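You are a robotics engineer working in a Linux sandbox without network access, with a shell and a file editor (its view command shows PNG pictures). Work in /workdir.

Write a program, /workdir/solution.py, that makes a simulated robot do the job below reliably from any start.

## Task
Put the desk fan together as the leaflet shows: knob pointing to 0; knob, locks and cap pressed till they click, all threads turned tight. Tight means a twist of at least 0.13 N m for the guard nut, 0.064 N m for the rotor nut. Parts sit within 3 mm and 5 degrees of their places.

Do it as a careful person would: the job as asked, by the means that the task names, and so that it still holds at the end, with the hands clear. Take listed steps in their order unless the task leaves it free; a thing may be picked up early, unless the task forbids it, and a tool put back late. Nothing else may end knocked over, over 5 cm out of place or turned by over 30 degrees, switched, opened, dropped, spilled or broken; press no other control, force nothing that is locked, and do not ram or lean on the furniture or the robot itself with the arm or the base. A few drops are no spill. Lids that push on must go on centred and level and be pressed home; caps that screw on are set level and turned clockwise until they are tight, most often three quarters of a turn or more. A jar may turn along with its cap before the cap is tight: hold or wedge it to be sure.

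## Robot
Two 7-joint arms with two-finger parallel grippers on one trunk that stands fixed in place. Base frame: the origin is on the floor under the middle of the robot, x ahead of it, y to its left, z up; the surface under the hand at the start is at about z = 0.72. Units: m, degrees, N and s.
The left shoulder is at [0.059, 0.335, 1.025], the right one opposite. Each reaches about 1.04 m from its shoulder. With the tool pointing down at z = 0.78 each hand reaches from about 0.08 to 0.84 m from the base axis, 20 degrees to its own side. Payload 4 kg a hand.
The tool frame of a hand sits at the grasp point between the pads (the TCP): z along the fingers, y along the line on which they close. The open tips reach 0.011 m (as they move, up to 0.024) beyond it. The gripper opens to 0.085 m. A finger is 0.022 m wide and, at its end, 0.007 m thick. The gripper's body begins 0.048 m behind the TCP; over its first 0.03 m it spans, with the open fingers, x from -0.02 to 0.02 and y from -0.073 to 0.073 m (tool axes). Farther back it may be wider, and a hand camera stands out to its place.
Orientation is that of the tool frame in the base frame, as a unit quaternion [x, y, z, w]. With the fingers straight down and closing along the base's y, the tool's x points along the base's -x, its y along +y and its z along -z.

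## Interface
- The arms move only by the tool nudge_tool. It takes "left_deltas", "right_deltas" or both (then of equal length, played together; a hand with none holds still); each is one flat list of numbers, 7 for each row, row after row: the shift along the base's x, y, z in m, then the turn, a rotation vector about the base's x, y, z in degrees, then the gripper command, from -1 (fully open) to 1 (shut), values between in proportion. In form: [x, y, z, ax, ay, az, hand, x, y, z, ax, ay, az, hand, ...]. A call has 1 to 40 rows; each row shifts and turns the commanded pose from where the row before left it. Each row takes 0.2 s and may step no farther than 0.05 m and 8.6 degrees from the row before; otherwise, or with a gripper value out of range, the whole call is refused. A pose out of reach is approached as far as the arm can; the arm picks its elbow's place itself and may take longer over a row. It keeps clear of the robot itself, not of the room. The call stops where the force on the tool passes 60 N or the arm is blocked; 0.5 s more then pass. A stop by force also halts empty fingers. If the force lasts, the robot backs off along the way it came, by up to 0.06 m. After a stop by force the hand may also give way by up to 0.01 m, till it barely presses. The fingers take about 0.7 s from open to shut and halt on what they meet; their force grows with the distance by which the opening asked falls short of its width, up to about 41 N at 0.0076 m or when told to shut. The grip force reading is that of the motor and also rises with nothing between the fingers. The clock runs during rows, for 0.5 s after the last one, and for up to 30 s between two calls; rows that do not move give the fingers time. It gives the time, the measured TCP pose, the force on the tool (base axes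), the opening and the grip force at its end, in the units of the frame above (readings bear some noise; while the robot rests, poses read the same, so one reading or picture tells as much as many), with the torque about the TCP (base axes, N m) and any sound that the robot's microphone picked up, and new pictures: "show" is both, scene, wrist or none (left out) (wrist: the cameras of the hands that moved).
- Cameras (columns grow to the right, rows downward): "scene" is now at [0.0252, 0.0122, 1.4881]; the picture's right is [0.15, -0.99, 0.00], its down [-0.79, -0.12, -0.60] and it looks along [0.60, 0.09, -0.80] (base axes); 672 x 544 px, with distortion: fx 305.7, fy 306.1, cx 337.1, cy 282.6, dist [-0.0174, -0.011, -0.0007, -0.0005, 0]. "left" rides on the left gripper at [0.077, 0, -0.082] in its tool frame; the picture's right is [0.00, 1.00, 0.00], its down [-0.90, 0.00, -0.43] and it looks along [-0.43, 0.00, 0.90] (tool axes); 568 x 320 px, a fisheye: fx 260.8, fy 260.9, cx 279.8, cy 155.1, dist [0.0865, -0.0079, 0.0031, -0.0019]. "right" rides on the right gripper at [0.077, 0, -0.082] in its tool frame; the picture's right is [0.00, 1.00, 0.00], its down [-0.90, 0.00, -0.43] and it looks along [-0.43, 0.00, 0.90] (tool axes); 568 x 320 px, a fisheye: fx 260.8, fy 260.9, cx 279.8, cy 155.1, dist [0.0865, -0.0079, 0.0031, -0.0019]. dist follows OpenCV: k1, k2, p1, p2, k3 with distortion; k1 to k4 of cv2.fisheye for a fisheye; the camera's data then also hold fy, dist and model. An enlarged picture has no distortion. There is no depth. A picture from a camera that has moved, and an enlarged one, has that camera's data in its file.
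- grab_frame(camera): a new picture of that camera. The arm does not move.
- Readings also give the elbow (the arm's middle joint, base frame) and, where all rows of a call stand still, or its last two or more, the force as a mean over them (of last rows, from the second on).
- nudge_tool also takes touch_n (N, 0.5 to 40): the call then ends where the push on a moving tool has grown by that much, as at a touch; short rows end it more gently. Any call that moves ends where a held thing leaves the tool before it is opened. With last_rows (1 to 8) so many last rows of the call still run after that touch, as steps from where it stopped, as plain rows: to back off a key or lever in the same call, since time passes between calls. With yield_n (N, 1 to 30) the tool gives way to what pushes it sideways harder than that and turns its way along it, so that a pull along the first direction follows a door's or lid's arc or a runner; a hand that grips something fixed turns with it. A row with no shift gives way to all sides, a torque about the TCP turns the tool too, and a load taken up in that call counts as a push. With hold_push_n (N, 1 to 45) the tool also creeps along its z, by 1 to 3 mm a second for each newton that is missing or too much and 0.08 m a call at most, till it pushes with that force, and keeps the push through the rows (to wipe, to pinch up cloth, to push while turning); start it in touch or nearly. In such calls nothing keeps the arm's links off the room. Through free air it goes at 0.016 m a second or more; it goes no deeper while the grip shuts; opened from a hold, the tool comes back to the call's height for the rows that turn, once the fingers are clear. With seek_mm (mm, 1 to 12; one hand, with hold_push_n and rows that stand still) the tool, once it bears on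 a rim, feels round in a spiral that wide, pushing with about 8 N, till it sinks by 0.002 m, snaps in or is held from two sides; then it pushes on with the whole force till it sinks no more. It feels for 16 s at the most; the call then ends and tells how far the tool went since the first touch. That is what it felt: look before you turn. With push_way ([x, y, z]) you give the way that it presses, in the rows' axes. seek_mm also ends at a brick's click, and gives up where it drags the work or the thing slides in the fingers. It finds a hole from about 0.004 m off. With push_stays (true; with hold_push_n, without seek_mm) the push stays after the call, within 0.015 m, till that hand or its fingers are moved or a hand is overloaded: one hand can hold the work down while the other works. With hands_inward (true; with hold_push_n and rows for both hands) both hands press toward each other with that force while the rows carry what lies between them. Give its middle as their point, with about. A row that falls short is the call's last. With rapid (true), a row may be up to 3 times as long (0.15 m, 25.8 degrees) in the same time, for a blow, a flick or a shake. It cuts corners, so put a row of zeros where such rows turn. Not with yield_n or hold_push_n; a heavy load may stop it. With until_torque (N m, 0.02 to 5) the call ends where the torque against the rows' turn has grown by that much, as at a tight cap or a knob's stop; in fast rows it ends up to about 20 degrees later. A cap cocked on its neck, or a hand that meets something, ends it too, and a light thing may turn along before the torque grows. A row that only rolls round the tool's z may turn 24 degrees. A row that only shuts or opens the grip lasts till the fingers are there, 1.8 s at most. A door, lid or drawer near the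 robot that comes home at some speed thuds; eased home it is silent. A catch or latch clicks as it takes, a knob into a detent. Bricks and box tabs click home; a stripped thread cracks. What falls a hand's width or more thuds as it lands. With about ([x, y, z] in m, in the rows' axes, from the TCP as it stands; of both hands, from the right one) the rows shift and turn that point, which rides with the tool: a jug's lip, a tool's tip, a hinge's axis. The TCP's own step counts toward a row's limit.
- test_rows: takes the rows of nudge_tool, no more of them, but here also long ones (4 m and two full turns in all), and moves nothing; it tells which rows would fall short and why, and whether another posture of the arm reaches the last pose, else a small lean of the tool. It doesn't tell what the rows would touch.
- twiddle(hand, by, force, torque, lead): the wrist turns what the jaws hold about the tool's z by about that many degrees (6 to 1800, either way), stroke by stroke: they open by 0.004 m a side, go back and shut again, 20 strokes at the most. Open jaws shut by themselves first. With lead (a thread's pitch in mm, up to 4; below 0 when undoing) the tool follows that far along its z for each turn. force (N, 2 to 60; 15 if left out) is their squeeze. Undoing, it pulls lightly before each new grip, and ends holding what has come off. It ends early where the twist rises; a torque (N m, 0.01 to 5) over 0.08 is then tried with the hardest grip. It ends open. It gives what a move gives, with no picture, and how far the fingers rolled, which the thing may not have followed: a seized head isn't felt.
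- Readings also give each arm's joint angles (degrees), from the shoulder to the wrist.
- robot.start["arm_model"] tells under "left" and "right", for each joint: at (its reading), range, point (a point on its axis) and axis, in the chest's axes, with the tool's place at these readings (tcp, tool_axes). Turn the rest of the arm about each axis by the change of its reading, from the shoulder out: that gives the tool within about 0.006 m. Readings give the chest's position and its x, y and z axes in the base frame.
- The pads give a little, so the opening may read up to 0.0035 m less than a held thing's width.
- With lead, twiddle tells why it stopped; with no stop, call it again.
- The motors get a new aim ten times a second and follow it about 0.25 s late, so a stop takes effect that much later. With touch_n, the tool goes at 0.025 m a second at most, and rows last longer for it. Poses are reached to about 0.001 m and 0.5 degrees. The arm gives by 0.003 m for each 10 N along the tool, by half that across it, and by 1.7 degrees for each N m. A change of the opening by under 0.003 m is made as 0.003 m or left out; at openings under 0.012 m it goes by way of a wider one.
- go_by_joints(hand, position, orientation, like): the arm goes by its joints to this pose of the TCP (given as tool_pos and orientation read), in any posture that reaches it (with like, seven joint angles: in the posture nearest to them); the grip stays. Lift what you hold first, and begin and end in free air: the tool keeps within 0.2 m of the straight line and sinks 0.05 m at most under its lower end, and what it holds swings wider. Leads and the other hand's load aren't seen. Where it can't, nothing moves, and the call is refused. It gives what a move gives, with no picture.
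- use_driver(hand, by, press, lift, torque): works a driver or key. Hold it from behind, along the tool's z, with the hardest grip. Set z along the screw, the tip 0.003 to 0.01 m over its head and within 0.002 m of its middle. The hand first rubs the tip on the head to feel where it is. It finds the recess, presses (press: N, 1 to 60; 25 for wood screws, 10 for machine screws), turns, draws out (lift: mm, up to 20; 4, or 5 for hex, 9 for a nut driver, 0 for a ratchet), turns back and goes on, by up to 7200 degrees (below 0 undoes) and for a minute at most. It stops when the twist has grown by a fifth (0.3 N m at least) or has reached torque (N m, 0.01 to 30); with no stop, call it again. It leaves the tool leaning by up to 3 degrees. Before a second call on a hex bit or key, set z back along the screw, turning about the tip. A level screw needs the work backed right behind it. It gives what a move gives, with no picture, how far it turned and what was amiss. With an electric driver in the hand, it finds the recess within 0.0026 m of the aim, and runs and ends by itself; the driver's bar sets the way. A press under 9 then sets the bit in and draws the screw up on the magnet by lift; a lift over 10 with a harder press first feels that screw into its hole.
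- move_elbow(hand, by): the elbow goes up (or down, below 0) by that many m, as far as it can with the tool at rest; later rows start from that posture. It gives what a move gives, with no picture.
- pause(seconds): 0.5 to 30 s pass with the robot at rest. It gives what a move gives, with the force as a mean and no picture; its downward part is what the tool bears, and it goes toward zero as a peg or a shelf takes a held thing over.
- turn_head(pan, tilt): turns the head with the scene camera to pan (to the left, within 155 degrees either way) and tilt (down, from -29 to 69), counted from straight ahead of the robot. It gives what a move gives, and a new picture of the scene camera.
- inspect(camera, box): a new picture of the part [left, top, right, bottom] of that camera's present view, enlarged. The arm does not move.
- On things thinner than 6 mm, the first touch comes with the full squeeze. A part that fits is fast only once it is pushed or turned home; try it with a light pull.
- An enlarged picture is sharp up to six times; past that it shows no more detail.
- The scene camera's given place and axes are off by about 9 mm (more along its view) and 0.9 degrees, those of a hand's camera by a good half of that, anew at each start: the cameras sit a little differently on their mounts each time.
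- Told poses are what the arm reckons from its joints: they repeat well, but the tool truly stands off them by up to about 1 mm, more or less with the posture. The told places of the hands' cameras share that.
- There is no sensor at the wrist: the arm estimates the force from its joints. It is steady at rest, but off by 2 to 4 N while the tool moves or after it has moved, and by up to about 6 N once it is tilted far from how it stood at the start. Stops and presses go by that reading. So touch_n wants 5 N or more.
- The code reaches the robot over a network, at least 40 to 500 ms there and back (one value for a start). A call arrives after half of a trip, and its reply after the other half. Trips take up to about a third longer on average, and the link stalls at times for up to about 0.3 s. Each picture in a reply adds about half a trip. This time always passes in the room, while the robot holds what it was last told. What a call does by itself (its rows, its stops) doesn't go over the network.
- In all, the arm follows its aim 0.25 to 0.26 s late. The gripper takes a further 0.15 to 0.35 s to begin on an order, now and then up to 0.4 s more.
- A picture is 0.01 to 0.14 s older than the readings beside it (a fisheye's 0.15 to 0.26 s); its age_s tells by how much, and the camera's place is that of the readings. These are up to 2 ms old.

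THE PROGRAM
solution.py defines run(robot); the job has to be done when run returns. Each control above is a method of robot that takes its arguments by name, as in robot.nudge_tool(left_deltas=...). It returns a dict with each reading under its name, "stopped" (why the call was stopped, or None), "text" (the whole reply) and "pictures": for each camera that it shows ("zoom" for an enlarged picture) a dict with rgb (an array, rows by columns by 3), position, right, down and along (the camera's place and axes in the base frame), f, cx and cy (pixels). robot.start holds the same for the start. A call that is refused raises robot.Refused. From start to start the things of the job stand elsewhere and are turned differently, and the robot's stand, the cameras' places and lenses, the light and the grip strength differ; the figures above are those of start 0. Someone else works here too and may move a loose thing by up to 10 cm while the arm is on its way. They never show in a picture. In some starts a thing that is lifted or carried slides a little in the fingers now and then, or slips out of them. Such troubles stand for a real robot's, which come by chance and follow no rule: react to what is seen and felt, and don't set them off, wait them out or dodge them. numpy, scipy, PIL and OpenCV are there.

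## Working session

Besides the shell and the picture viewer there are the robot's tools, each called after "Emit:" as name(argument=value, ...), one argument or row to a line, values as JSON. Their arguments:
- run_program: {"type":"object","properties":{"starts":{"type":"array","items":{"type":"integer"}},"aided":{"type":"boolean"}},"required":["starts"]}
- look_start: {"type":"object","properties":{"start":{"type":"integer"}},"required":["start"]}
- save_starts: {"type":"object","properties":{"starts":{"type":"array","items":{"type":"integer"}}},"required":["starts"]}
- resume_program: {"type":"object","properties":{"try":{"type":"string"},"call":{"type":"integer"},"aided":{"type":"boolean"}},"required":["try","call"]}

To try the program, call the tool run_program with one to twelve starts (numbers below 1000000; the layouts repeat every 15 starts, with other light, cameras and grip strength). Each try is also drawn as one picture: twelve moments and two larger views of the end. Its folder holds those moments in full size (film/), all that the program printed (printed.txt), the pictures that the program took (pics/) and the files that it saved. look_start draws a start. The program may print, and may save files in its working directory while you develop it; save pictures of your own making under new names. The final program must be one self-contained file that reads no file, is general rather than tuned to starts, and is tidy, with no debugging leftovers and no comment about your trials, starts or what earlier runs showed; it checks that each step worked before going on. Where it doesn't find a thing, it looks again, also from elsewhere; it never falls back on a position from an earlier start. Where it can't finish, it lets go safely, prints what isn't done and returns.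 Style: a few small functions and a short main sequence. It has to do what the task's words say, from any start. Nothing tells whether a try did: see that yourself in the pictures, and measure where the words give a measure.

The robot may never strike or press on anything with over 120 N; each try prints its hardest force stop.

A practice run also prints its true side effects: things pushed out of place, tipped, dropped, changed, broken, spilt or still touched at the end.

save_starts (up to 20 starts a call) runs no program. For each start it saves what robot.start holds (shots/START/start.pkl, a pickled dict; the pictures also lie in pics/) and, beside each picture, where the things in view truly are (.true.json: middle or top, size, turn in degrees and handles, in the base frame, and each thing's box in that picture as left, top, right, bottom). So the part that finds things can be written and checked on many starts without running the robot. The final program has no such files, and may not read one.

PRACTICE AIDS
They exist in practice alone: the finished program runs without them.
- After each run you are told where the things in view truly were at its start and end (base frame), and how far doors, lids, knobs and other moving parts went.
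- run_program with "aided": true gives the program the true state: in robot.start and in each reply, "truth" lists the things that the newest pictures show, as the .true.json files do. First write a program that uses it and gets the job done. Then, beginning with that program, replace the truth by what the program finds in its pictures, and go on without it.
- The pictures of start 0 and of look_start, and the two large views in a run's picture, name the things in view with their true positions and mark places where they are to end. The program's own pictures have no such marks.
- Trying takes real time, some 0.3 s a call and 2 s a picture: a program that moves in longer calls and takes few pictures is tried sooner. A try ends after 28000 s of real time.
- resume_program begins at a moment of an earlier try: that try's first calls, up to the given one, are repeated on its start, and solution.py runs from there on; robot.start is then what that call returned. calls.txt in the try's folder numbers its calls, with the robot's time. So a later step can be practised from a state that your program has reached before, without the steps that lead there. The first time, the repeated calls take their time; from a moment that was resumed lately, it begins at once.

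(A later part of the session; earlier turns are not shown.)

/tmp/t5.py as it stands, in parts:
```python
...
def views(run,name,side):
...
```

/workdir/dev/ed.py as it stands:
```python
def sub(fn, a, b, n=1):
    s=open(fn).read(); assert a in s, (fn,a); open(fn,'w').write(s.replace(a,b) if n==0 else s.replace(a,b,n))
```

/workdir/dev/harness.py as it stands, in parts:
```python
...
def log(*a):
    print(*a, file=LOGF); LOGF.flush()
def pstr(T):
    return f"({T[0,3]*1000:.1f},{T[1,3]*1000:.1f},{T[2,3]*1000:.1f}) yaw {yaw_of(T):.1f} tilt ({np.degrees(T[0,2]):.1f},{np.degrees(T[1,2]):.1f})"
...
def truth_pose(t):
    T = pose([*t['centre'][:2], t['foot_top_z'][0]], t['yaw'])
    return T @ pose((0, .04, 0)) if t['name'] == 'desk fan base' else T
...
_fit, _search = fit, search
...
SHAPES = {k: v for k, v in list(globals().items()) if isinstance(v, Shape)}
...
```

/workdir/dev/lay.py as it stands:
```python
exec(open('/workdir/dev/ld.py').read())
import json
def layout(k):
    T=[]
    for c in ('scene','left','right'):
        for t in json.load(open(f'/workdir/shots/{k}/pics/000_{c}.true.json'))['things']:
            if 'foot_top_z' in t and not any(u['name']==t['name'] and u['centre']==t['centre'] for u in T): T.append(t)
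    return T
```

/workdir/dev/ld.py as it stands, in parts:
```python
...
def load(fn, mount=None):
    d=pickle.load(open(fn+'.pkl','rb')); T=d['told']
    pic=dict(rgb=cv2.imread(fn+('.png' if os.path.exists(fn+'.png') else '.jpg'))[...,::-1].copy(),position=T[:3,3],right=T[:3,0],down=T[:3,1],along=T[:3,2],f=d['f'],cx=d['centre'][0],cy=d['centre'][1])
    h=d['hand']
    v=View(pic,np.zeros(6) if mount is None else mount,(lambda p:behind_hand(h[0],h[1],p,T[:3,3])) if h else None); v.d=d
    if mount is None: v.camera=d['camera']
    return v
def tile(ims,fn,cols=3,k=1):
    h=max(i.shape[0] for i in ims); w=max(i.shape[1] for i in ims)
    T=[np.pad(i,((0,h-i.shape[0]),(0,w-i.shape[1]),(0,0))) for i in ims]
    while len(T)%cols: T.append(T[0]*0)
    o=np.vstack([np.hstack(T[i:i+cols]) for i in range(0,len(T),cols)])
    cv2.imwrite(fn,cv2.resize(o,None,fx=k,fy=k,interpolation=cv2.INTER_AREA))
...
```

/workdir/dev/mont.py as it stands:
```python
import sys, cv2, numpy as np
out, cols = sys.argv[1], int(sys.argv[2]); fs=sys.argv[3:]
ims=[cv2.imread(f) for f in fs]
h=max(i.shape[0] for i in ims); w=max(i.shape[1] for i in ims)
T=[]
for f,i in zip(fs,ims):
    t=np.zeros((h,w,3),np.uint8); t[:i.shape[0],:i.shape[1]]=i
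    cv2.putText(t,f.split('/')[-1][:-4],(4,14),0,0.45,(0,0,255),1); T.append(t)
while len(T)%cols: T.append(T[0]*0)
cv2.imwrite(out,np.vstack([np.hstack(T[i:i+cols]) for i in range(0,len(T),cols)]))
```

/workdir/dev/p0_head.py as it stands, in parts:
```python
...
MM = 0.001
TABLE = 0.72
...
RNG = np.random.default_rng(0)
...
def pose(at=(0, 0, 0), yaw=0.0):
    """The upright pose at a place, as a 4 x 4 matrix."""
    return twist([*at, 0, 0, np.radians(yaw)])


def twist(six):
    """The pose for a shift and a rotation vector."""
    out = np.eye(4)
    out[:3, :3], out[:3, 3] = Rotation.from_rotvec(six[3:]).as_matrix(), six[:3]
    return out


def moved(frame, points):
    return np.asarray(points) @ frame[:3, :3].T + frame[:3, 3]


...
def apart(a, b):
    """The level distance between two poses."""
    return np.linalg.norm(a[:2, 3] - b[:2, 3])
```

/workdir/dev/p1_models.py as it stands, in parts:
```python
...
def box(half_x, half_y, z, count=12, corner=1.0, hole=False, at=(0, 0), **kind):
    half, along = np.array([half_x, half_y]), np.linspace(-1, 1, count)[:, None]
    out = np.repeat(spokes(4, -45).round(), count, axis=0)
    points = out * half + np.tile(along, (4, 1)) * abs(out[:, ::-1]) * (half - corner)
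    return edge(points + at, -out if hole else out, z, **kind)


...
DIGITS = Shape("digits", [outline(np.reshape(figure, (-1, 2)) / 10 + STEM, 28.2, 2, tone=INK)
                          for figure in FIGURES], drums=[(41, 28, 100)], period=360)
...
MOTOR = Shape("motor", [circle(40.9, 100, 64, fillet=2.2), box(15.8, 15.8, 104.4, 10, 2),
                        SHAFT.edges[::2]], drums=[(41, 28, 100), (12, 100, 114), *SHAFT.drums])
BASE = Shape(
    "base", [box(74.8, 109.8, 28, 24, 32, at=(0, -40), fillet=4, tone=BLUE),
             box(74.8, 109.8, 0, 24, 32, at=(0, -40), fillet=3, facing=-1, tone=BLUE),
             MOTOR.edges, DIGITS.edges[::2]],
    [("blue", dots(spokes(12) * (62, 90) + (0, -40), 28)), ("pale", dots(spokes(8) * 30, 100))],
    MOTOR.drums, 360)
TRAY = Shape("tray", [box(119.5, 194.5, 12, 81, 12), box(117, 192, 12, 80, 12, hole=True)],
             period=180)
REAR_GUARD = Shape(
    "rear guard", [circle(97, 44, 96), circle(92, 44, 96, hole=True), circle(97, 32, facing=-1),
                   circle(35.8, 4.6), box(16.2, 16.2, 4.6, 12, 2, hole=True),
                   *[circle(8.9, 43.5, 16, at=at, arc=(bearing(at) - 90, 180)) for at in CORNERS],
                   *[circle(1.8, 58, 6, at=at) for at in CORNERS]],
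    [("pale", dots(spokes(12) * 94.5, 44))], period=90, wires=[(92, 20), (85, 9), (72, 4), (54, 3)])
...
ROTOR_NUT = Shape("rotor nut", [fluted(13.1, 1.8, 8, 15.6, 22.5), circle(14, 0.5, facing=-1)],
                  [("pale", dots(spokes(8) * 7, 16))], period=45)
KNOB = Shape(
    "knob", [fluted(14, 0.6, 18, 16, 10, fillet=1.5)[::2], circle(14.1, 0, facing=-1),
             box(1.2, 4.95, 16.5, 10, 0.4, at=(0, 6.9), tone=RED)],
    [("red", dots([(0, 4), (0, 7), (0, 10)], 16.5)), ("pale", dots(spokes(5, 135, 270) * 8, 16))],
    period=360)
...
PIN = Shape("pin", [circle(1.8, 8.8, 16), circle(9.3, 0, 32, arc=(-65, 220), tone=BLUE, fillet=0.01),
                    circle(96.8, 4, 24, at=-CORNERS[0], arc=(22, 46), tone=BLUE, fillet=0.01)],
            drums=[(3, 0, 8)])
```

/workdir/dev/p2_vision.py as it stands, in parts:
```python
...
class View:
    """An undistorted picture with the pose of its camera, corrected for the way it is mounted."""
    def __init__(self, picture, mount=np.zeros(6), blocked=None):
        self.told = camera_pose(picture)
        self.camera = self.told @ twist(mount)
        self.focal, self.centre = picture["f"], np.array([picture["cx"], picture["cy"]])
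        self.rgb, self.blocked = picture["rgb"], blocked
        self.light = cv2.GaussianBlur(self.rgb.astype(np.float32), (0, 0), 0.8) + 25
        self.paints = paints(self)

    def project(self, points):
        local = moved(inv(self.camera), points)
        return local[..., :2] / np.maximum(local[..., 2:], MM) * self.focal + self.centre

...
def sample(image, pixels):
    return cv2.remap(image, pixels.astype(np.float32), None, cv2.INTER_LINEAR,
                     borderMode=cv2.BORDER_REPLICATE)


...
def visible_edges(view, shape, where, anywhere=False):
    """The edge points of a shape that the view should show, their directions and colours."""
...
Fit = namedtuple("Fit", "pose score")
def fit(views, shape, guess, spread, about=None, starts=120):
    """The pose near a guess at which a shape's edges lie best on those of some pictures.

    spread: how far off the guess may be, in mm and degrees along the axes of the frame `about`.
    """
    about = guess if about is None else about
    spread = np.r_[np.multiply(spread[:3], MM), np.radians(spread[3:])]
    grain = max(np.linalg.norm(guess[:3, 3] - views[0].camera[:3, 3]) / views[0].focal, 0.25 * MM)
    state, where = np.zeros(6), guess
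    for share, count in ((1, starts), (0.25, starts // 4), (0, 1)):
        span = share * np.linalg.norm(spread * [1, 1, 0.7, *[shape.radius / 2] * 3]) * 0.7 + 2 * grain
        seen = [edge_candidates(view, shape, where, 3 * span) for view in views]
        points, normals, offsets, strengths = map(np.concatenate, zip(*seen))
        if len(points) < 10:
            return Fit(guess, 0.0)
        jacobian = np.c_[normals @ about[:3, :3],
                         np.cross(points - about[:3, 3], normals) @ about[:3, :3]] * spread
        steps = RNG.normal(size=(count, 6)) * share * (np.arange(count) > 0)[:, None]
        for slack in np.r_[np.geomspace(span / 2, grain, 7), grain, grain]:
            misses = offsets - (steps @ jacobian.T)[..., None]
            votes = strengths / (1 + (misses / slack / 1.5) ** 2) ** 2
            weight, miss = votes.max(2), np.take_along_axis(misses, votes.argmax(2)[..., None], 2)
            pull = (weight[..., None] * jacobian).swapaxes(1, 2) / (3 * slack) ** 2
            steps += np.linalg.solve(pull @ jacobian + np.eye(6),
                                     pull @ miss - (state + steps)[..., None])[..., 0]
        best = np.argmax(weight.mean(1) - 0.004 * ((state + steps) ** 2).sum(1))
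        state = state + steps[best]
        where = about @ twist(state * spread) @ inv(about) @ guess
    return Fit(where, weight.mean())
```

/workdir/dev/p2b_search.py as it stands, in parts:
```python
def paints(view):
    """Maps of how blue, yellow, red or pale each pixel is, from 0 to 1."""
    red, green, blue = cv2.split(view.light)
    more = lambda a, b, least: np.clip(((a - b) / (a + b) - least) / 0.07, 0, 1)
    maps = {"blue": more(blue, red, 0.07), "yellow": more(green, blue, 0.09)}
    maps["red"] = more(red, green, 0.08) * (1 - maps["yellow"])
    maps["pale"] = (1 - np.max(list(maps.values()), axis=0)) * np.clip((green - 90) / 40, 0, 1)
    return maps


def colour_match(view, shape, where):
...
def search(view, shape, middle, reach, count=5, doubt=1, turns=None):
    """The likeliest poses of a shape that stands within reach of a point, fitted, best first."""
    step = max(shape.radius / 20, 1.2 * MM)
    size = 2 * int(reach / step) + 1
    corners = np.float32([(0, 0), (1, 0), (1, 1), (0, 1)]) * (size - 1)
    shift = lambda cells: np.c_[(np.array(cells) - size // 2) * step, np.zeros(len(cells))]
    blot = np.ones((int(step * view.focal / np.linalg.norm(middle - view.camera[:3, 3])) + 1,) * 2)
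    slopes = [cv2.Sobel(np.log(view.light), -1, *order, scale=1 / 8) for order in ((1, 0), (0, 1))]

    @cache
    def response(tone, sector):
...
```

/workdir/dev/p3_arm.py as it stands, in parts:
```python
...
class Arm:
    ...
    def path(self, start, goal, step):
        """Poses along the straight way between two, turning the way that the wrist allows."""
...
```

View /tmp/m.png

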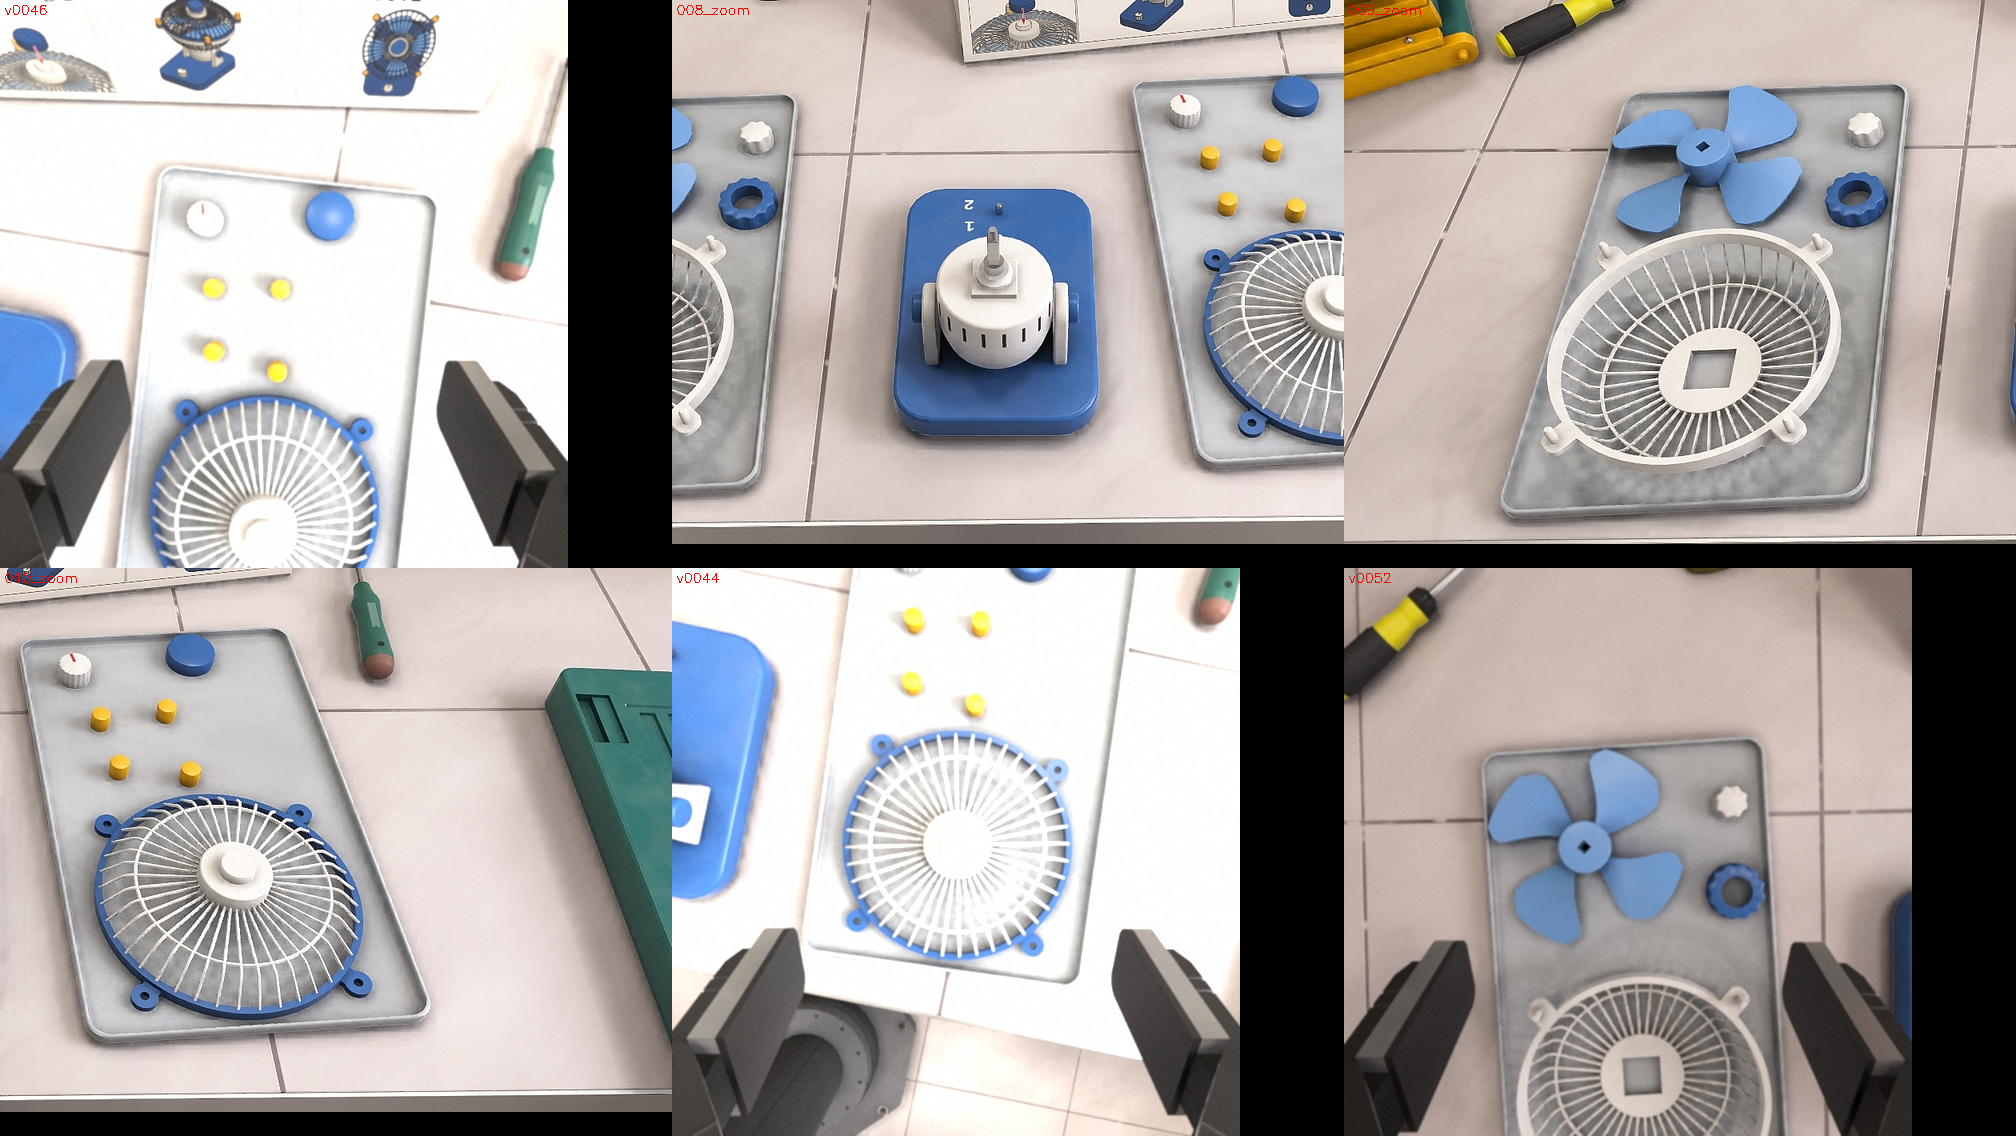

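```bash
cd /workdir/runs; python3 - <<'E'
import cv2,glob,numpy as np,pickle
for f in sorted(glob.glob('023_start107/v00*.png')):
    im=cv2.imread(f); print(f[-8:-4],int(np.median(im)),round((im.min(2)>250).mean(),2),end=' | ')
print()
for d in sorted(glob.glob('/workdir/shots/*'))+sorted(glob.glob('/workdir/runs/0*')):
    try: print(d.split('/')[-1],[ (int(np.percentile(im,75)),round((im.min(2)>250).mean(),2)) for c in ('scene','left','right') for im in [cv2.imread(f'{d}/pics/000_{c}.png')]],end=' ; ')
    except Exception as e: pass
E
python3 ../dev/mont.py /tmp/m.png 3 023_start107/pics/000_right.png 023_start107/pics/000_left.png 023_start107/v0029.png 023_start107/v0035.png 023_start107/v0060.png 023_start107/v0088.png
```

```text
0010 181 0.0 | 0012 153 0.0 | 0014 167 0.0 | 0016 112 0.0 | 0018 167 0.0 | 0020 116 0.0 | 0022 135 0.0 | 0024 138 0.0 | 0029 239 0.42 | 0031 237 0.28 | 0033 228 0.29 | 0035 228 0.23 | 0037 212 0.23 | 0039 250 0.36 | 0041 228 0.29 | 0044 253 0.5 | 0046 253 0.54 | 0050 153 0.0 | 0052 163 0.0 | 0060 253 0.54 | 0062 254 0.63 | 0066 153 0.0 | 0068 147 0.0 | 0070 144 0.0 | 0074 237 0.38 | 0076 232 0.39 | 0080 172 0.0 | 0082 176 0.0 | 0084 171 0.0 | 0088 253 0.56 | 0090 254 0.62 | 
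0 [(170, np.float64(0.0)), (240, np.float64(0.07)), (221, np.float64(0.0))] ; 1 [(170, np.float64(0.0)), (183, np.float64(0.0)), (198, np.float64(0.0))] ; 10 [(193, np.float64(0.0)), (223, np.float64(0.0)), (248, np.float64(0.19))] ; 11 [(182, np.float64(0.0)), (181, np.float64(0.0)), (188, np.float64(0.0))] ; 12 [(192, np.float64(0.0)), (218, np.float64(0.01)), (246, np.float64(0.13))] ; 13 [(185, np.float64(0.0)), (186, np.float64(0.0)), (174, np.float64(0.0))] ; 14 [(208, np.float64(0.0)), (227, np.float64(0.01)), (253, np.float64(0.22))] ; 2 [(219, np.float64(0.01)), (230, np.float64(0.02)), (191, np.float64(0.0))] ; 3 [(165, np.float64(0.0)), (210, np.float64(0.02)), (194, np.float64(0.0))] ; 4 [(168, np.float64(0.0)), (205, np.float64(0.0)), (214, np.float64(0.0))] ; 5 [(204, np.float64(0.05)), (191, np.float64(0.0)), (222, np.float64(0.01))] ; 6 [(164, np.float64(0.0)), (189, np.float64(0.0)), (224, np.float64(0.04))] ; 7 [(165, np.float64(0.0)), (210, np.float64(0.01)), (170, np.float64(0.0))] ; 8 [(165, np.float64(0.0)), (196, np.float64(0.0)), (194, np.float64(0.0))] ; 9 [(194, np.float64(0.03)), (200, np.float64(0.0)), (225, np.float64(0.09))] ; 001_start0 [(170, np.float64(0.0)), (240, np.float64(0.07)), (221, np.float64(0.0))] ; 003_start0 [(170, np.float64(0.0)), (240, np.float64(0.07)), (221, np.float64(0.0))] ; 004_start0 [(170, np.float64(0.0)), (240, np.float64(0.07)), (221, np.float64(0.0))] ; 005_start0 [(170, np.float64(0.0)), (240, np.float64(0.07)), (221, np.float64(0.0))] ; 009_start1 [(170, np.float64(0.0)), (183, np.float64(0.0)), (198, np.float64(0.0))] ; 010_start17 [(200, np.float64(0.0)), (224, np.float64(0.0)), (210, np.float64(0.0))] ; 010_start18 [(186, np.float64(0.0)), (179, np.float64(0.0)), (211, np.float64(0.0))] ; 010_start20 [(164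, np.float64(0.0)), (190, np.float64(0.0)), (170, np.float64(0.0))] ; 010_start22 [(161, np.float64(0.0)), (179, np.float64(0.0)), (183, np.float64(0.0))] ; 010_start25 [(157, np.float64(0.0)), (172, np.float64(0.0)), (200, np.float64(0.01))] ; 010_start27 [(162, np.float64(0.0)), (177, np.float64(0.0)), (180, np.float64(0.0))] ; 010_start39 [(181, np.float64(0.0)), (202, np.float64(0.0)), (187, np.float64(0.0))] ; 010_start41 [(169, np.float64(0.0)), (226, np.float64(0.01)), (231, np.float64(0.03))] ; 011_start18 [(186, np.float64(0.0)), (179, np.float64(0.0)), (211, np.float64(0.0))] ; 011_start39 [(181, np.float64(0.0)), (202, np.float64(0.0)), (187, np.float64(0.0))] ; 012_start18 [(186, np.float64(0.0)), (179, np.float64(0.0)), (211, np.float64(0.0))] ; 012_start39 [(181, np.float64(0.0)), (202, np.float64(0.0)), (187, np.float64(0.0))] ; 013_start20 [(164, np.float64(0.0)), (190, np.float64(0.0)), (170, np.float64(0.0))] ; 013_start27 [(162, np.float64(0.0)), (177, np.float64(0.0)), (180, np.float64(0.0))] ; 014_start20 [(164, np.float64(0.0)), (190, np.float64(0.0)), (170, np.float64(0.0))] ; 014_start3 [(165, np.float64(0.0)), (210, np.float64(0.02)), (194, np.float64(0.0))] ; 014_start7 [(165, np.float64(0.0)), (210, np.float64(0.01)), (170, np.float64(0.0))] ; 017_start13 [(185, np.float64(0.0)), (186, np.float64(0.0)), (174, np.float64(0.0))] ; 017_start20 [(164, np.float64(0.0)), (190, np.float64(0.0)), (170, np.float64(0.0))] ; 017_start3 [(165, np.float64(0.0)), (210, np.float64(0.02)), (194, np.float64(0.0))] ; 017_start7 [(165, np.float64(0.0)), (210, np.float64(0.01)), (170, np.float64(0.0))] ; 023_start101 [(205, np.float64(0.07)), (209, np.float64(0.03)), (182, np.float64(0.0))] ; 023_start102 [(185, np.float64(0.0)), (222, np.float64(0.0)), (204, np.float64(0.0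))] ; 023_start104 [(162, np.float64(0.0)), (185, np.float64(0.0)), (208, np.float64(0.0))] ; 023_start105 [(150, np.float64(0.0)), (163, np.float64(0.0)), (187, np.float64(0.0))] ; 023_start106 [(183, np.float64(0.0)), (169, np.float64(0.0)), (202, np.float64(0.0))] ; 023_start107 [(187, np.float64(0.0)), (210, np.float64(0.0)), (255, np.float64(0.5))] ; [ WARN:0@1.354] global loadsave.cpp:275 findDecoder imread_('/workdir/runs/006_start0/pics/000_scene.png'): can't open/read file: check file path/integrity
[ WARN:0@1.354] global loadsave.cpp:275 findDecoder imread_('/workdir/runs/007_start0/pics/000_scene.png'): can't open/read file: check file path/integrity
[ WARN:0@1.354] global loadsave.cpp:275 findDecoder imread_('/workdir/runs/008_start0/pics/000_scene.png'): can't open/read file: check file path/integrity
[ WARN:0@2.181] global loadsave.cpp:275 findDecoder imread_('/workdir/runs/015_start20/pics/000_scene.png'): can't open/read file: check file path/integrity
[ WARN:0@2.181] global loadsave.cpp:275 findDecoder imread_('/workdir/runs/016_start20/pics/000_scene.png'): can't open/read file: check file path/integrity
[ WARN:0@2.357] global loadsave.cpp:275 findDecoder imread_('/workdir/runs/018_start20/pics/000_scene.png'): can't open/read file: check file path/integrity
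[ WARN:0@2.358] global loadsave.cpp:275 findDecoder imread_('/workdir/runs/019_start20/pics/000_scene.png'): can't open/read file: check file path/integrity
[ WARN:0@2.358] global loadsave.cpp:275 findDecoder imread_('/workdir/runs/020_start20/pics/000_scene.png'): can't open/read file: check file path/integrity
[ WARN:0@2.358] global loadsave.cpp:275 findDecoder imread_('/workdir/runs/021_start20/pics/000_scene.png'): can't open/read file: check file path/integrity
[ WARN:0@2.358] global loadsave.cpp:275 findDecoder imread_('/workdir/runs/022_start20/pics/000_scene.png'): can't open/read file: check file path/integrity
```

View /tmp/m.png

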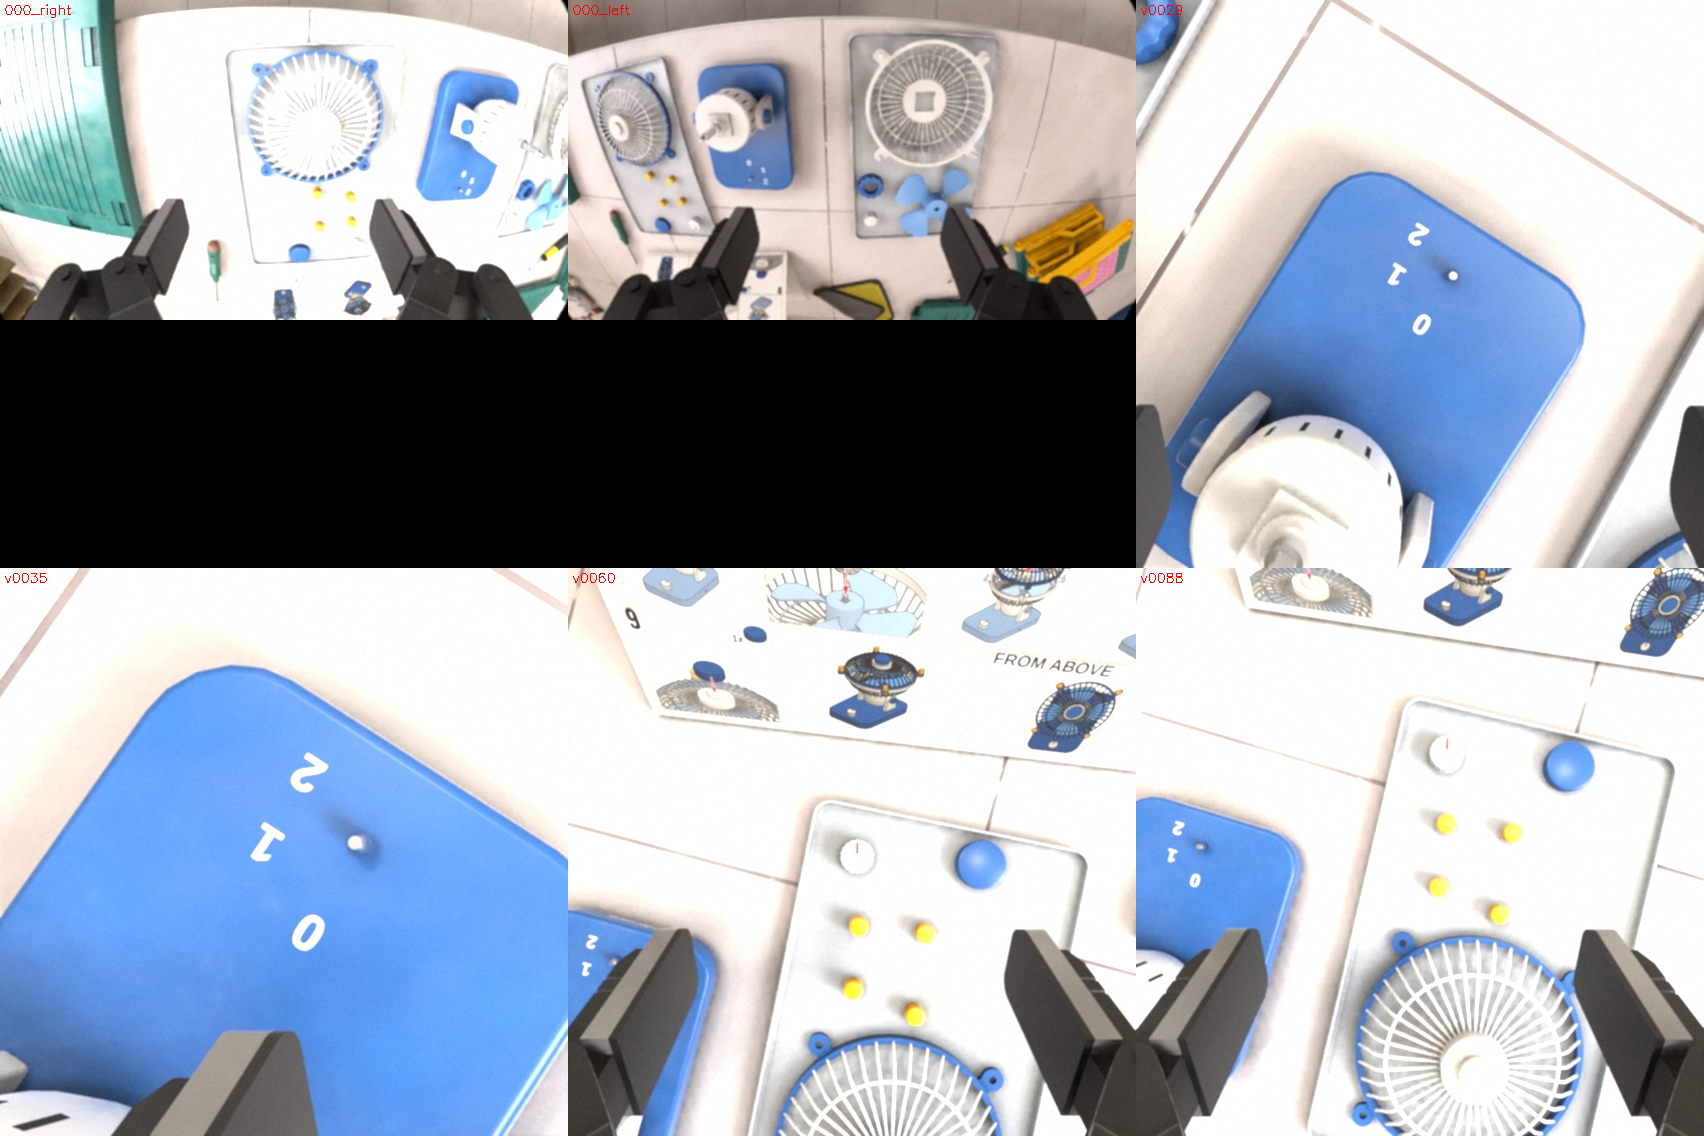

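```bash
cd /workdir/dev; cat > glare.py <<'E'
exec(open('/workdir/dev/ld.py').read())
import re,sys,collections
BYN={s.name.replace(' ',''):s for s in SHAPES.values()}
def brighten(v,g):
    rgb=np.clip(v.rgb.astype(np.float32)*g,0,255).astype(np.uint8)
    T=v.told; w=View(dict(rgb=rgb,position=T[:3,3],right=T[:3,0],down=T[:3,1],along=T[:3,2],f=v.focal,cx=v.centre[0],cy=v.centre[1]),np.zeros(6),v.blocked); w.camera=v.camera; return w
def fits(run):
    seen={}
    for l in open(f'/workdir/runs/{run}/log.txt'):
        m=re.match(r'fit f(\d+)_\d+_(\w+) ([\d.]+) \((\S+),(\S+),(\S+)\) yaw (\S+) tilt \((\S+),(\S+)\)',l)
        if m:
            x=[float(a) for a in m.groups()[2:]]
            T=pose(np.array(x[1:4])*MM)@twist([0,0,0,-np.radians(x[6]),np.radians(x[5]),0])@pose(yaw=x[4])
            seen[m[1]]=(BYN[m[2]],x[0],T)
    return seen
def gain(run,n):
    """the gain that brings this camera's table to the level of the overexposed one"""
    v=load(f'/workdir/runs/{run}/v{n}'); 
    js=json.load(open(glob.glob(f'/workdir/runs/{run}/pics/000_left.json')[0]))
    return v
import json
if __name__=='__main__':
  for run,g in [a.split(':') for a in sys.argv[1:]]:
    out=collections.defaultdict(list)
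    for n,(sh,sc,T) in fits(run).items():
        if sc<0.45 or sh in (TRAY,DIGITS,BASE): continue
        v=load(f'/workdir/runs/{run}/v{n}'); w=brighten(v,float(g))
        sp=(1.5,1.5,1,0,0,2*(sh.period>0)); G=pose(RNG.normal(size=3)*[1,1,.5]*MM*.7)@T
        a=_fit([v],sh,G,sp); b=_fit([w],sh,G,sp)
        out[sh.name].append(f'{n}:{a.score:.2f}>{b.score:.2f}/{np.linalg.norm((a.pose-b.pose)[:3,3])*1000:.1f}')
    for k,x in out.items(): print(k,*x[:11])
E
python3 - <<'E'
import cv2,numpy as np
for f in ['023_start107/v0044','023_start107/v0050','023_start101/v0054','023_start101/v0060','023_start102/v0040','023_start102/v0046']:
    im=cv2.imread('/workdir/runs/'+f+'.png'); g=im[...,1]; b=(im[...,0].astype(int)-im[...,2]>60); print(f,np.percentile(g,[25,50,75]),np.median(im[b],axis=0))
E
python3 glare.py 023_start101:1.6 023_start102:1.45
```

```text
023_start107/v0044 [174. 252. 255.] [247. 164. 108.]
023_start107/v0050 [114. 151. 175.] [190. 145. 109.]
023_start101/v0054 [106. 144. 173.] [139.  89.  55.]
023_start101/v0060 [110. 158. 188.] [175. 115.  76.]
023_start102/v0040 [126. 191. 219.] [168. 114.  72.]
023_start102/v0046 [114. 161. 184.] [183. 145. 106.]
knob 0067:0.95>0.95/0.1 0071:0.93>0.93/0.0 0074:0.88>0.87/0.1 0078:0.93>0.94/0.0 0082:0.94>0.94/0.0 0085:0.93>0.93/0.0 0087:0.94>0.93/0.0
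rear guard 0110:0.83>0.53/0.1 0114:0.85>0.70/0.1 0117:0.85>0.60/0.1 0120:0.82>0.49/0.2 0124:0.79>0.50/0.2 0127:0.76>0.55/0.1 0129:0.72>0.43/0.3 0133:0.73>0.29/0.5 0177:0.71>0.38/0.2 0207:0.63>0.27/0.3 0252:0.67>0.37/0.2
motor 0121:0.69>0.49/0.2
guard nut 0137:0.77>0.78/0.0 0141:0.69>0.70/0.0 0144:0.79>0.80/0.0 0148:0.75>0.74/0.1 0152:0.75>0.75/0.0 0155:0.72>0.71/0.1 0157:0.74>0.74/0.0 0165:0.72>0.72/0.0 0174:0.70>0.71/0.0
shaft 0149:0.48>0.45/0.2 0195:0.59>0.50/0.3
rotor 0183:0.72>0.68/0.2 0187:0.75>0.69/0.1 0190:0.75>0.65/0.1 0194:0.70>0.62/0.0 0198:0.67>0.50/0.2 0201:0.64>0.63/0.1 0203:0.67>0.64/0.1 0223:0.65>0.57/0.1
rotor nut 0211:0.82>0.53/0.1 0215:0.90>0.67/0.1 0218:0.73>0.58/0.2 0222:0.78>0.68/0.1 0226:0.82>0.68/0.1 0229:0.82>0.69/0.1 0231:0.76>0.63/0.1 0239:0.71>0.62/0.0 0249:0.82>0.71/0.0
front guard 0256:0.90>0.79/0.1 0260:0.83>0.82/0.0 0263:0.84>0.83/0.0 0267:0.80>0.75/0.0 0271:0.84>0.79/0.1 0274:0.82>0.82/0.1 0276:0.81>0.77/0.1 0280:0.78>0.73/0.1 0319:0.71>0.65/0.1 0361:0.66>0.57/0.1 0400:0.60>0.52/0.2
lock 0284:0.83>0.84/0.1 0288:0.88>0.88/0.0 0291:0.83>0.83/0.1 0295:0.85>0.78/0.1 0299:0.85>0.78/0.1 0302:0.86>0.79/0.0 0304:0.90>0.82/0.1 0323:0.84>0.84/0.1 0327:0.84>0.85/0.0 0330:0.87>0.88/0.0 0334:0.88>0.84/0.0
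pin 0296:0.81>0.77/0.0 0335:0.71>0.63/0.0 0377:0.67>0.59/0.1 0416:0.69>0.45/0.1
cap 0445:0.80>0.81/0.0 0449:0.85>0.86/0.0 0452:0.83>0.84/0.0 0456:0.72>0.74/0.0 0460:0.82>0.82/0.0 0463:0.83>0.85/0.0 0465:0.86>0.86/0.1
knob 0053:0.96>0.96/0.1 0057:0.90>0.91/0.0 0060:0.87>0.88/0.0 0064:0.93>0.93/0.0 0068:0.92>0.92/0.0 0071:0.91>0.91/0.0 0073:0.90>0.90/0.0
rear guard 0096:0.86>0.53/0.1 0100:0.86>0.67/0.1 0103:0.86>0.53/0.1 0106:0.85>0.53/0.1 0110:0.83>0.59/0.1 0113:0.76>0.52/0.1 0115:0.76>0.39/0.2 0119:0.82>0.56/0.1 0155:0.76>0.46/0.1 0183:0.70>0.51/0.0 0225:0.73>0.42/0.0
motor 0107:0.70>0.60/0.1
guard nut 0123:0.84>0.84/0.0 0127:0.75>0.76/0.0 0130:0.77>0.77/0.0 0134:0.78>0.79/0.0 0138:0.76>0.77/0.0 0141:0.73>0.74/0.0 0143:0.75>0.75/0.0 0152:0.72>0.73/0.0
shaft 0135:0.64>0.57/0.0 0171:0.70>0.60/0.1
rotor 0159:0.79>0.78/0.1 0163:0.77>0.75/0.1 0166:0.77>0.76/0.0 0170:0.74>0.71/0.0 0174:0.73>0.70/0.0 0177:0.66>0.64/0.0 0179:0.66>0.62/0.1 0199:0.68>0.66/0.0
rotor nut 0187:0.87>0.65/0.3 0191:0.92>0.81/0.0 0194:0.84>0.71/0.0 0198:0.88>0.73/0.0 0202:0.89>0.74/0.1 0205:0.89>0.72/0.1 0207:0.85>0.70/0.0 0213:0.76>0.65/0.0 0222:0.83>0.82/0.0
front guard 0229:0.88>0.82/0.0 0233:0.83>0.83/0.0 0236:0.81>0.80/0.0 0252:0.87>0.79/0.0 0256:0.83>0.82/0.0 0259:0.82>0.80/0.0 0263:0.77>0.74/0.0 0267:0.80>0.79/0.0 0270:0.75>0.74/0.0 0272:0.78>0.77/0.0 0276:0.79>0.70/0.1
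lock 0282:0.79>0.79/0.1 0300:0.81>0.80/0.0 0304:0.87>0.87/0.0 0307:0.82>0.81/0.0 0311:0.83>0.83/0.0 0315:0.84>0.83/0.0 0318:0.83>0.83/0.0 0320:0.91>0.91/0.0 0343:0.80>0.79/0.0 0347:0.86>0.87/0.0 0350:0.82>0.82/0.0
pin 0312:0.91>0.80/0.0 0355:0.63>0.38/0.1 0400:0.68>0.33/0.2 0443:0.82>0.65/0.1
cap 0471:0.73>0.73/0.0 0475:0.82>0.83/0.0 0478:0.84>0.84/0.0 0482:0.80>0.83/0.1 0486:0.90>0.90/0.0 0489:0.88>0.88/0.1 0491:0.87>0.87/0.0
```

```bash
cd /workdir/dev; cat > /tmp/t.py <<'E'
exec(open('/workdir/dev/glare.py').read().split("if __name__")[0])
for n in ('0046','0060','0088'):
    v=load('/workdir/runs/023_start107/v'+n); T=pose((.787,-.146,.724),13)
    f=max((_fit([v],KNOB,T@pose(yaw=y),(2,2,1,0,0,6)) for y in range(0,360,15)),key=lambda f:f.score); print(pstr(f.pose),f.score,colour_match(v,KNOB,f.pose))
    for paint,marks in KNOB.marks:
        px=v.project(moved(f.pose,marks)); print(paint,sample(v.light,px[None])[0].round()[:3].tolist(),sample(v.paints[paint],px[None]).round(2))
for run,g in (('023_start101',1.6),('023_start102',1.45),('023_start101',1.35)):
  o=[]
  for n,(sh,sc,T) in fits(run).items():
    if sh in (REAR_GUARD,PIN,MOTOR,ROTOR_NUT):
        v=load(f'/workdir/runs/{run}/v{n}'); w=brighten(v,g); b=_fit([w],sh,T,(1,1,1,0,0,1),starts=8)
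        sat=(w.light.min(2)>268); px=w.project(visible_edges(w,sh,T)[0]).astype(int)
        o.append(f'{sh.name[:5]} {b.score/sc:.2f} {sat.mean():.2f} {sat[px[:,1],px[:,0]].mean():.2f}')
  print(' | '.join(o))
E
python3 /tmp/t.py
```

```text
(787.4,-146.2,724.0) yaw -77.0 tilt (0.0,0.0) 0.7237222013305935 0.089345485
red [[259.0, 222.0, 216.0], [260.0, 214.0, 208.0], [261.0, 226.0, 218.0]] [[0.01 0.24 0.02]]
pale [[279.0, 280.0, 279.0], [280.0, 279.0, 280.0], [280.0, 280.0, 279.0]] [[1. 1. 1. 1. 1.]]
(786.6,-146.1,724.1) yaw -76.5 tilt (0.0,0.0) 0.6545459273487484 0.027596824
red [[257.0, 223.0, 218.0], [260.0, 220.0, 214.0], [259.0, 226.0, 220.0]] [[0.   0.08 0.  ]]
pale [[280.0, 280.0, 280.0], [280.0, 279.0, 280.0], [279.0, 280.0, 279.0]] [[1. 1. 1. 1. 1.]]
(787.5,-146.8,724.0) yaw -76.3 tilt (0.0,0.0) 0.3862505679830895 0.0
red [[259.0, 225.0, 220.0], [262.0, 225.0, 218.0], [265.0, 244.0, 239.0]] [[0. 0. 0.]]
pale [[279.0, 278.0, 279.0], [279.0, 279.0, 279.0], [280.0, 280.0, 280.0]] [[1. 1. 1. 1. 1.]]
rear  0.64 0.32 0.60 | rear  0.88 0.15 0.45 | rear  0.71 0.25 0.56 | rear  0.60 0.22 0.58 | motor 0.72 0.52 0.56 | rear  0.63 0.30 0.56 | rear  0.73 0.25 0.46 | rear  0.60 0.32 0.62 | rear  0.41 0.56 0.78 | rear  0.54 0.46 0.58 | rear  0.43 0.38 0.60 | rotor 0.66 0.27 0.42 | rotor 0.86 0.28 0.28 | rotor 0.77 0.41 0.44 | rotor 0.86 0.11 0.28 | rotor 0.84 0.11 0.30 | rotor 0.84 0.10 0.28 | rotor 0.82 0.14 0.34 | rotor 0.95 0.17 0.42 | rotor 0.86 0.16 0.24 | rear  0.55 0.36 0.51 | rear  0.43 0.36 0.35 | pin 0.96 0.39 0.14 | pin 0.89 0.05 0.23 | pin 0.87 0.28 0.19 | pin 0.68 0.27 0.31
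rear  0.61 0.40 0.60 | rear  0.79 0.15 0.37 | rear  0.62 0.35 0.55 | rear  0.63 0.35 0.58 | motor 0.79 0.40 0.28 | rear  0.71 0.30 0.49 | rear  0.68 0.27 0.52 | rear  0.53 0.40 0.64 | rear  0.69 0.34 0.48 | rear  0.61 0.37 0.55 | rear  0.73 0.22 0.40 | rotor 0.74 0.29 0.41 | rotor 1.05 0.11 0.27 | rotor 0.85 0.18 0.17 | rotor 0.83 0.08 0.22 | rotor 0.83 0.07 0.23 | rotor 0.82 0.08 0.25 | rotor 0.83 0.08 0.22 | rotor 0.84 0.07 0.24 | rotor 1.12 0.02 0.02 | rear  0.58 0.33 0.53 | rear  0.54 0.36 0.56 | rear  0.50 0.41 0.46 | pin 0.88 0.30 0.21 | pin 0.61 0.19 0.44 | pin 0.48 0.12 0.55 | pin 0.82 0.35 0.33
rear  0.87 0.12 0.34 | rear  1.03 0.07 0.23 | rear  0.91 0.10 0.20 | rear  0.83 0.16 0.37 | motor 0.84 0.42 0.32 | rear  0.84 0.21 0.32 | rear  0.93 0.13 0.22 | rear  0.80 0.23 0.40 | rear  0.60 0.42 0.55 | rear  0.72 0.23 0.38 | rear  0.58 0.30 0.46 | rotor 0.75 0.10 0.32 | rotor 0.93 0.11 0.24 | rotor 0.93 0.12 0.20 | rotor 0.94 0.07 0.21 | rotor 0.92 0.07 0.19 | rotor 0.91 0.06 0.19 | rotor 0.91 0.09 0.21 | rotor 1.04 0.08 0.27 | rotor 0.88 0.09 0.20 | rear  0.71 0.19 0.38 | rear  0.63 0.08 0.19 | pin 1.00 0.05 0.04 | pin 1.01 0.00 0.00 | pin 0.89 0.19 0.17 | pin 0.82 0.02 0.23
```

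```bash
cd /workdir/dev; python3 - <<'E'
from ed import sub
f='p2_vision.py'
sub(f,'''        self.paints = paints(self)
''','''        self.paints = paints(self)
        self.unglared = max(np.mean(self.rgb.min(2) < 244), 0.6)
''')
sub(f,"return Fit(where, weight.mean())","return Fit(where, weight.mean() / views[-1].unglared)")
f='p2b_search.py'
s=open(f).read(); i=s.index("    more = lambda"); j=s.index('    maps["pale"]')
s=s[:i]+'''    blueness, yellowness, redness = ((a - b) / (a + b)
                                     for a, b in ((blue, red), (green, blue), (red, green)))
    maps = {"blue": np.clip((blueness - 0.07) / 0.07, 0, 1),
            "yellow": np.clip((yellowness - 0.09) / 0.07, 0, 1)}
    least = max(np.median(redness), 0) + 0.03
    maps["red"] = np.clip((redness - least) / 0.04, 0, 1) * (1 - maps["yellow"])
'''+s[j:]
open(f,'w').write(s)
E
cat > sc.py <<'E'
exec(open('/workdir/dev/lay.py').read())
import re,sys
def scene(run):
    fs=sorted(glob.glob(f'/workdir/runs/{run}/pics/*_zoom.json'))[:3]; out=[]
    m=re.search(r'scene \[([^\]]*)\]',open(f'/workdir/runs/{run}/log.txt').read())
    mount=np.array([float(x) for x in m[1].split()])*MM
    for f in fs:
        p=json.load(open(f)); p['rgb']=cv2.imread(f[:-4]+'png')[...,::-1].copy(); out.append(View(p,mount))
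    return out
RUNS=[os.path.basename(d) for d in sorted(glob.glob('/workdir/runs/01[47]_*')+glob.glob('/workdir/runs/023_*'))]
E
cat > /tmp/t.py <<'E'
exec(open('/workdir/dev/sc.py').read())
for run in RUNS:
    vs=scene(run); L=layout(int(run.split('start')[1])%15); o=[]
    for v,g,tn in ((vs[2],'front fan guard','guard draining tray'),(vs[1],'rear fan guard','rotor draining tray')):
        G=truth_pose([t for t in L if t['name']==g][0]); T=truth_pose([t for t in L if t['name']==tn][0]); t0=time.time()
        fs=_search(v,TRAY,np.r_[G[:2,3],TABLE],0.11,count=8,doubt=3,turns=range(0,180,2))
        o.append(' '.join(f'{apart(f.pose,T)*1000:.0f}:{f.score:.2f}' for f in fs[:4])+f' {time.time()-t0:.1f}s')
    print(run,' | '.join(o))
E
python3 /tmp/t.py; sed -i 's/step = max(shape.radius \/ 20, 1.2 \* MM)/step = np.clip(shape.radius \/ 20, 1.2 * MM, 6 * MM)/' p2b_search.py;  python3 /tmp/t.py
```

```text
014_start20 6:0.62 198:0.48 107:0.36 0.6s | 6:0.58 92:0.41 0.6s
014_start3 2:0.74 197:0.51 0.6s | 5:0.75 106:0.64 82:0.60 63:0.53 0.7s
014_start7 5:0.78 76:0.55 148:0.52 0.7s | 2:0.73 123:0.61 129:0.47 0.6s
017_start13 4:0.80 121:0.47 0.6s | 157:0.50 22:0.45 77:0.29 0.6s
017_start20 2:0.66 198:0.37 107:0.36 0.6s | 6:0.57 94:0.42 0.6s
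017_start3 2:0.74 186:0.24 0.6s | 4:0.75 106:0.64 63:0.52 185:0.48 0.6s
017_start7 5:0.78 148:0.53 72:0.48 0.6s | 2:0.73 123:0.61 120:0.53 0.6s
023_start101 1:0.70 197:0.48 182:0.28 0.6s | 5:0.75 158:0.57 104:0.51 0.6s
023_start102 7:0.81 149:0.71 55:0.62 172:0.46 0.7s | 3:0.75 97:0.46 0.6s
023_start104 145:0.66 16:0.58 94:0.56 150:0.34 0.6s | 6:0.63 139:0.45 199:0.25 0.6s
023_start105 101:0.70 5:0.70 106:0.41 147:0.37 0.6s | 160:0.57 28:0.48 0.5s
023_start106 8:0.63 142:0.50 100:0.39 0.6s | 11:0.71 120:0.59 115:0.55 61:0.48 0.7s
023_start107 4:0.66 193:0.54 140:0.53 153:0.47 0.7s | 3:0.68 110:0.55 108:0.53 112:0.45 0.7s
014_start20 8:0.63 104:0.56 198:0.49 107:0.37 0.6s | 6:0.58 105:0.49 152:0.47 80:0.43 0.7s
014_start3 3:0.75 105:0.55 107:0.50 199:0.50 0.7s | 5:0.74 106:0.64 82:0.59 163:0.54 0.7s
014_start7 5:0.77 38:0.60 51:0.58 148:0.52 0.8s | 2:0.73 61:0.55 143:0.53 38:0.47 0.8s
017_start13 4:0.80 145:0.67 92:0.54 197:0.53 0.7s | 3:0.62 67:0.54 157:0.51 128:0.46 0.7s
017_start20 106:0.67 8:0.56 198:0.48 107:0.36 0.7s | 6:0.57 105:0.49 153:0.47 80:0.43 0.8s
017_start3 3:0.75 107:0.50 199:0.50 111:0.44 0.7s | 5:0.75 106:0.63 82:0.59 163:0.54 0.7s
017_start7 4:0.78 38:0.60 51:0.58 148:0.53 0.8s | 2:0.73 61:0.55 143:0.52 38:0.47 0.8s
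023_start101 1:0.70 102:0.52 199:0.46 0.6s | 5:0.75 109:0.65 68:0.61 159:0.57 0.8s
023_start102 7:0.81 149:0.71 112:0.60 75:0.49 0.8s | 3:0.75 67:0.49 61:0.48 97:0.46 0.7s
023_start104 91:0.56 20:0.53 128:0.49 88:0.48 0.8s | 7:0.63 68:0.55 160:0.53 75:0.52 0.8s
023_start105 101:0.71 5:0.70 193:0.52 57:0.46 0.7s | 69:0.61 31:0.49 75:0.49 76:0.48 0.7s
023_start106 114:0.65 149:0.64 12:0.59 199:0.48 0.7s | 7:0.63 141:0.52 61:0.48 122:0.47 0.8s
023_start107 4:0.66 104:0.61 141:0.53 42:0.49 0.8s | 10:0.64 76:0.59 110:0.54 133:0.54 0.8s
```

```bash
cd /workdir/dev; python3 - <<'E'
from ed import sub
f='p2b_search.py'
sub(f,'''    least = max(''','''    maps["table"] = np.clip((np.percentile(blueness, 30) + 0.027 - blueness) / 0.01, 0, 1)
    maps["grey"] = 1 - maps["table"]
    least = max(''')
sub(f,'''    maps["pale"] = (1 - np.max(list(maps.values()), axis=0)) * np.clip((green - 90) / 40, 0, 1)
''','''    maps["pale"] = np.clip((green - 90) / 40, 0, 1) * (
        1 - np.max([maps["blue"], maps["yellow"], maps["red"]], axis=0))
''')
sub('p1_models.py','''hole=True)],
             period=180)''','''hole=True)],
             [("grey", box(107, 182, 4, 8, 12)[:, :3]), ("table", box(137, 212, 0, 8, 12)[:, :3])],
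             period=180)''')
E
python3 /tmp/t.py; python3 - <<'E'
exec(open('/workdir/dev/sc.py').read())
tile([(v.paints['table']*255).astype(np.uint8)[...,None].repeat(3,2) for r in ('023_start104','023_start105','023_start101') for v in scene(r)[1:]],'/tmp/m.png',3,0.6)
E
```

```text
014_start20 8:0.48 0.7s | 6:0.51 57:0.20 0.7s
014_start3 2:0.74 0.7s | 4:0.56 110:0.14 0.7s
014_start7 5:0.77 51:0.30 0.7s | 2:0.67 0.7s
017_start13 4:0.80 0.6s | 1:0.53 0.7s
017_start20 9:0.51 0.7s | 6:0.50 58:0.17 0.7s
017_start3 2:0.74 0.7s | 3:0.56 110:0.14 0.7s
017_start7 4:0.78 55:0.33 0.7s | 2:0.66 0.7s
023_start101 1:0.68 0.7s | 5:0.73 0.7s
023_start102 6:0.81 94:0.14 0.7s | 3:0.70 61:0.22 0.7s
023_start104 17:0.39 84:0.08 0.7s | 6:0.58 75:0.21 75:0.20 0.8s
023_start105 5:0.69 0.7s | 2:0.55 78:0.23 0.8s
023_start106 9:0.61 0.7s | 11:0.66 38:0.26 0.7s
023_start107 4:0.65 0.7s | 4:0.77 48:0.17 0.8s
```

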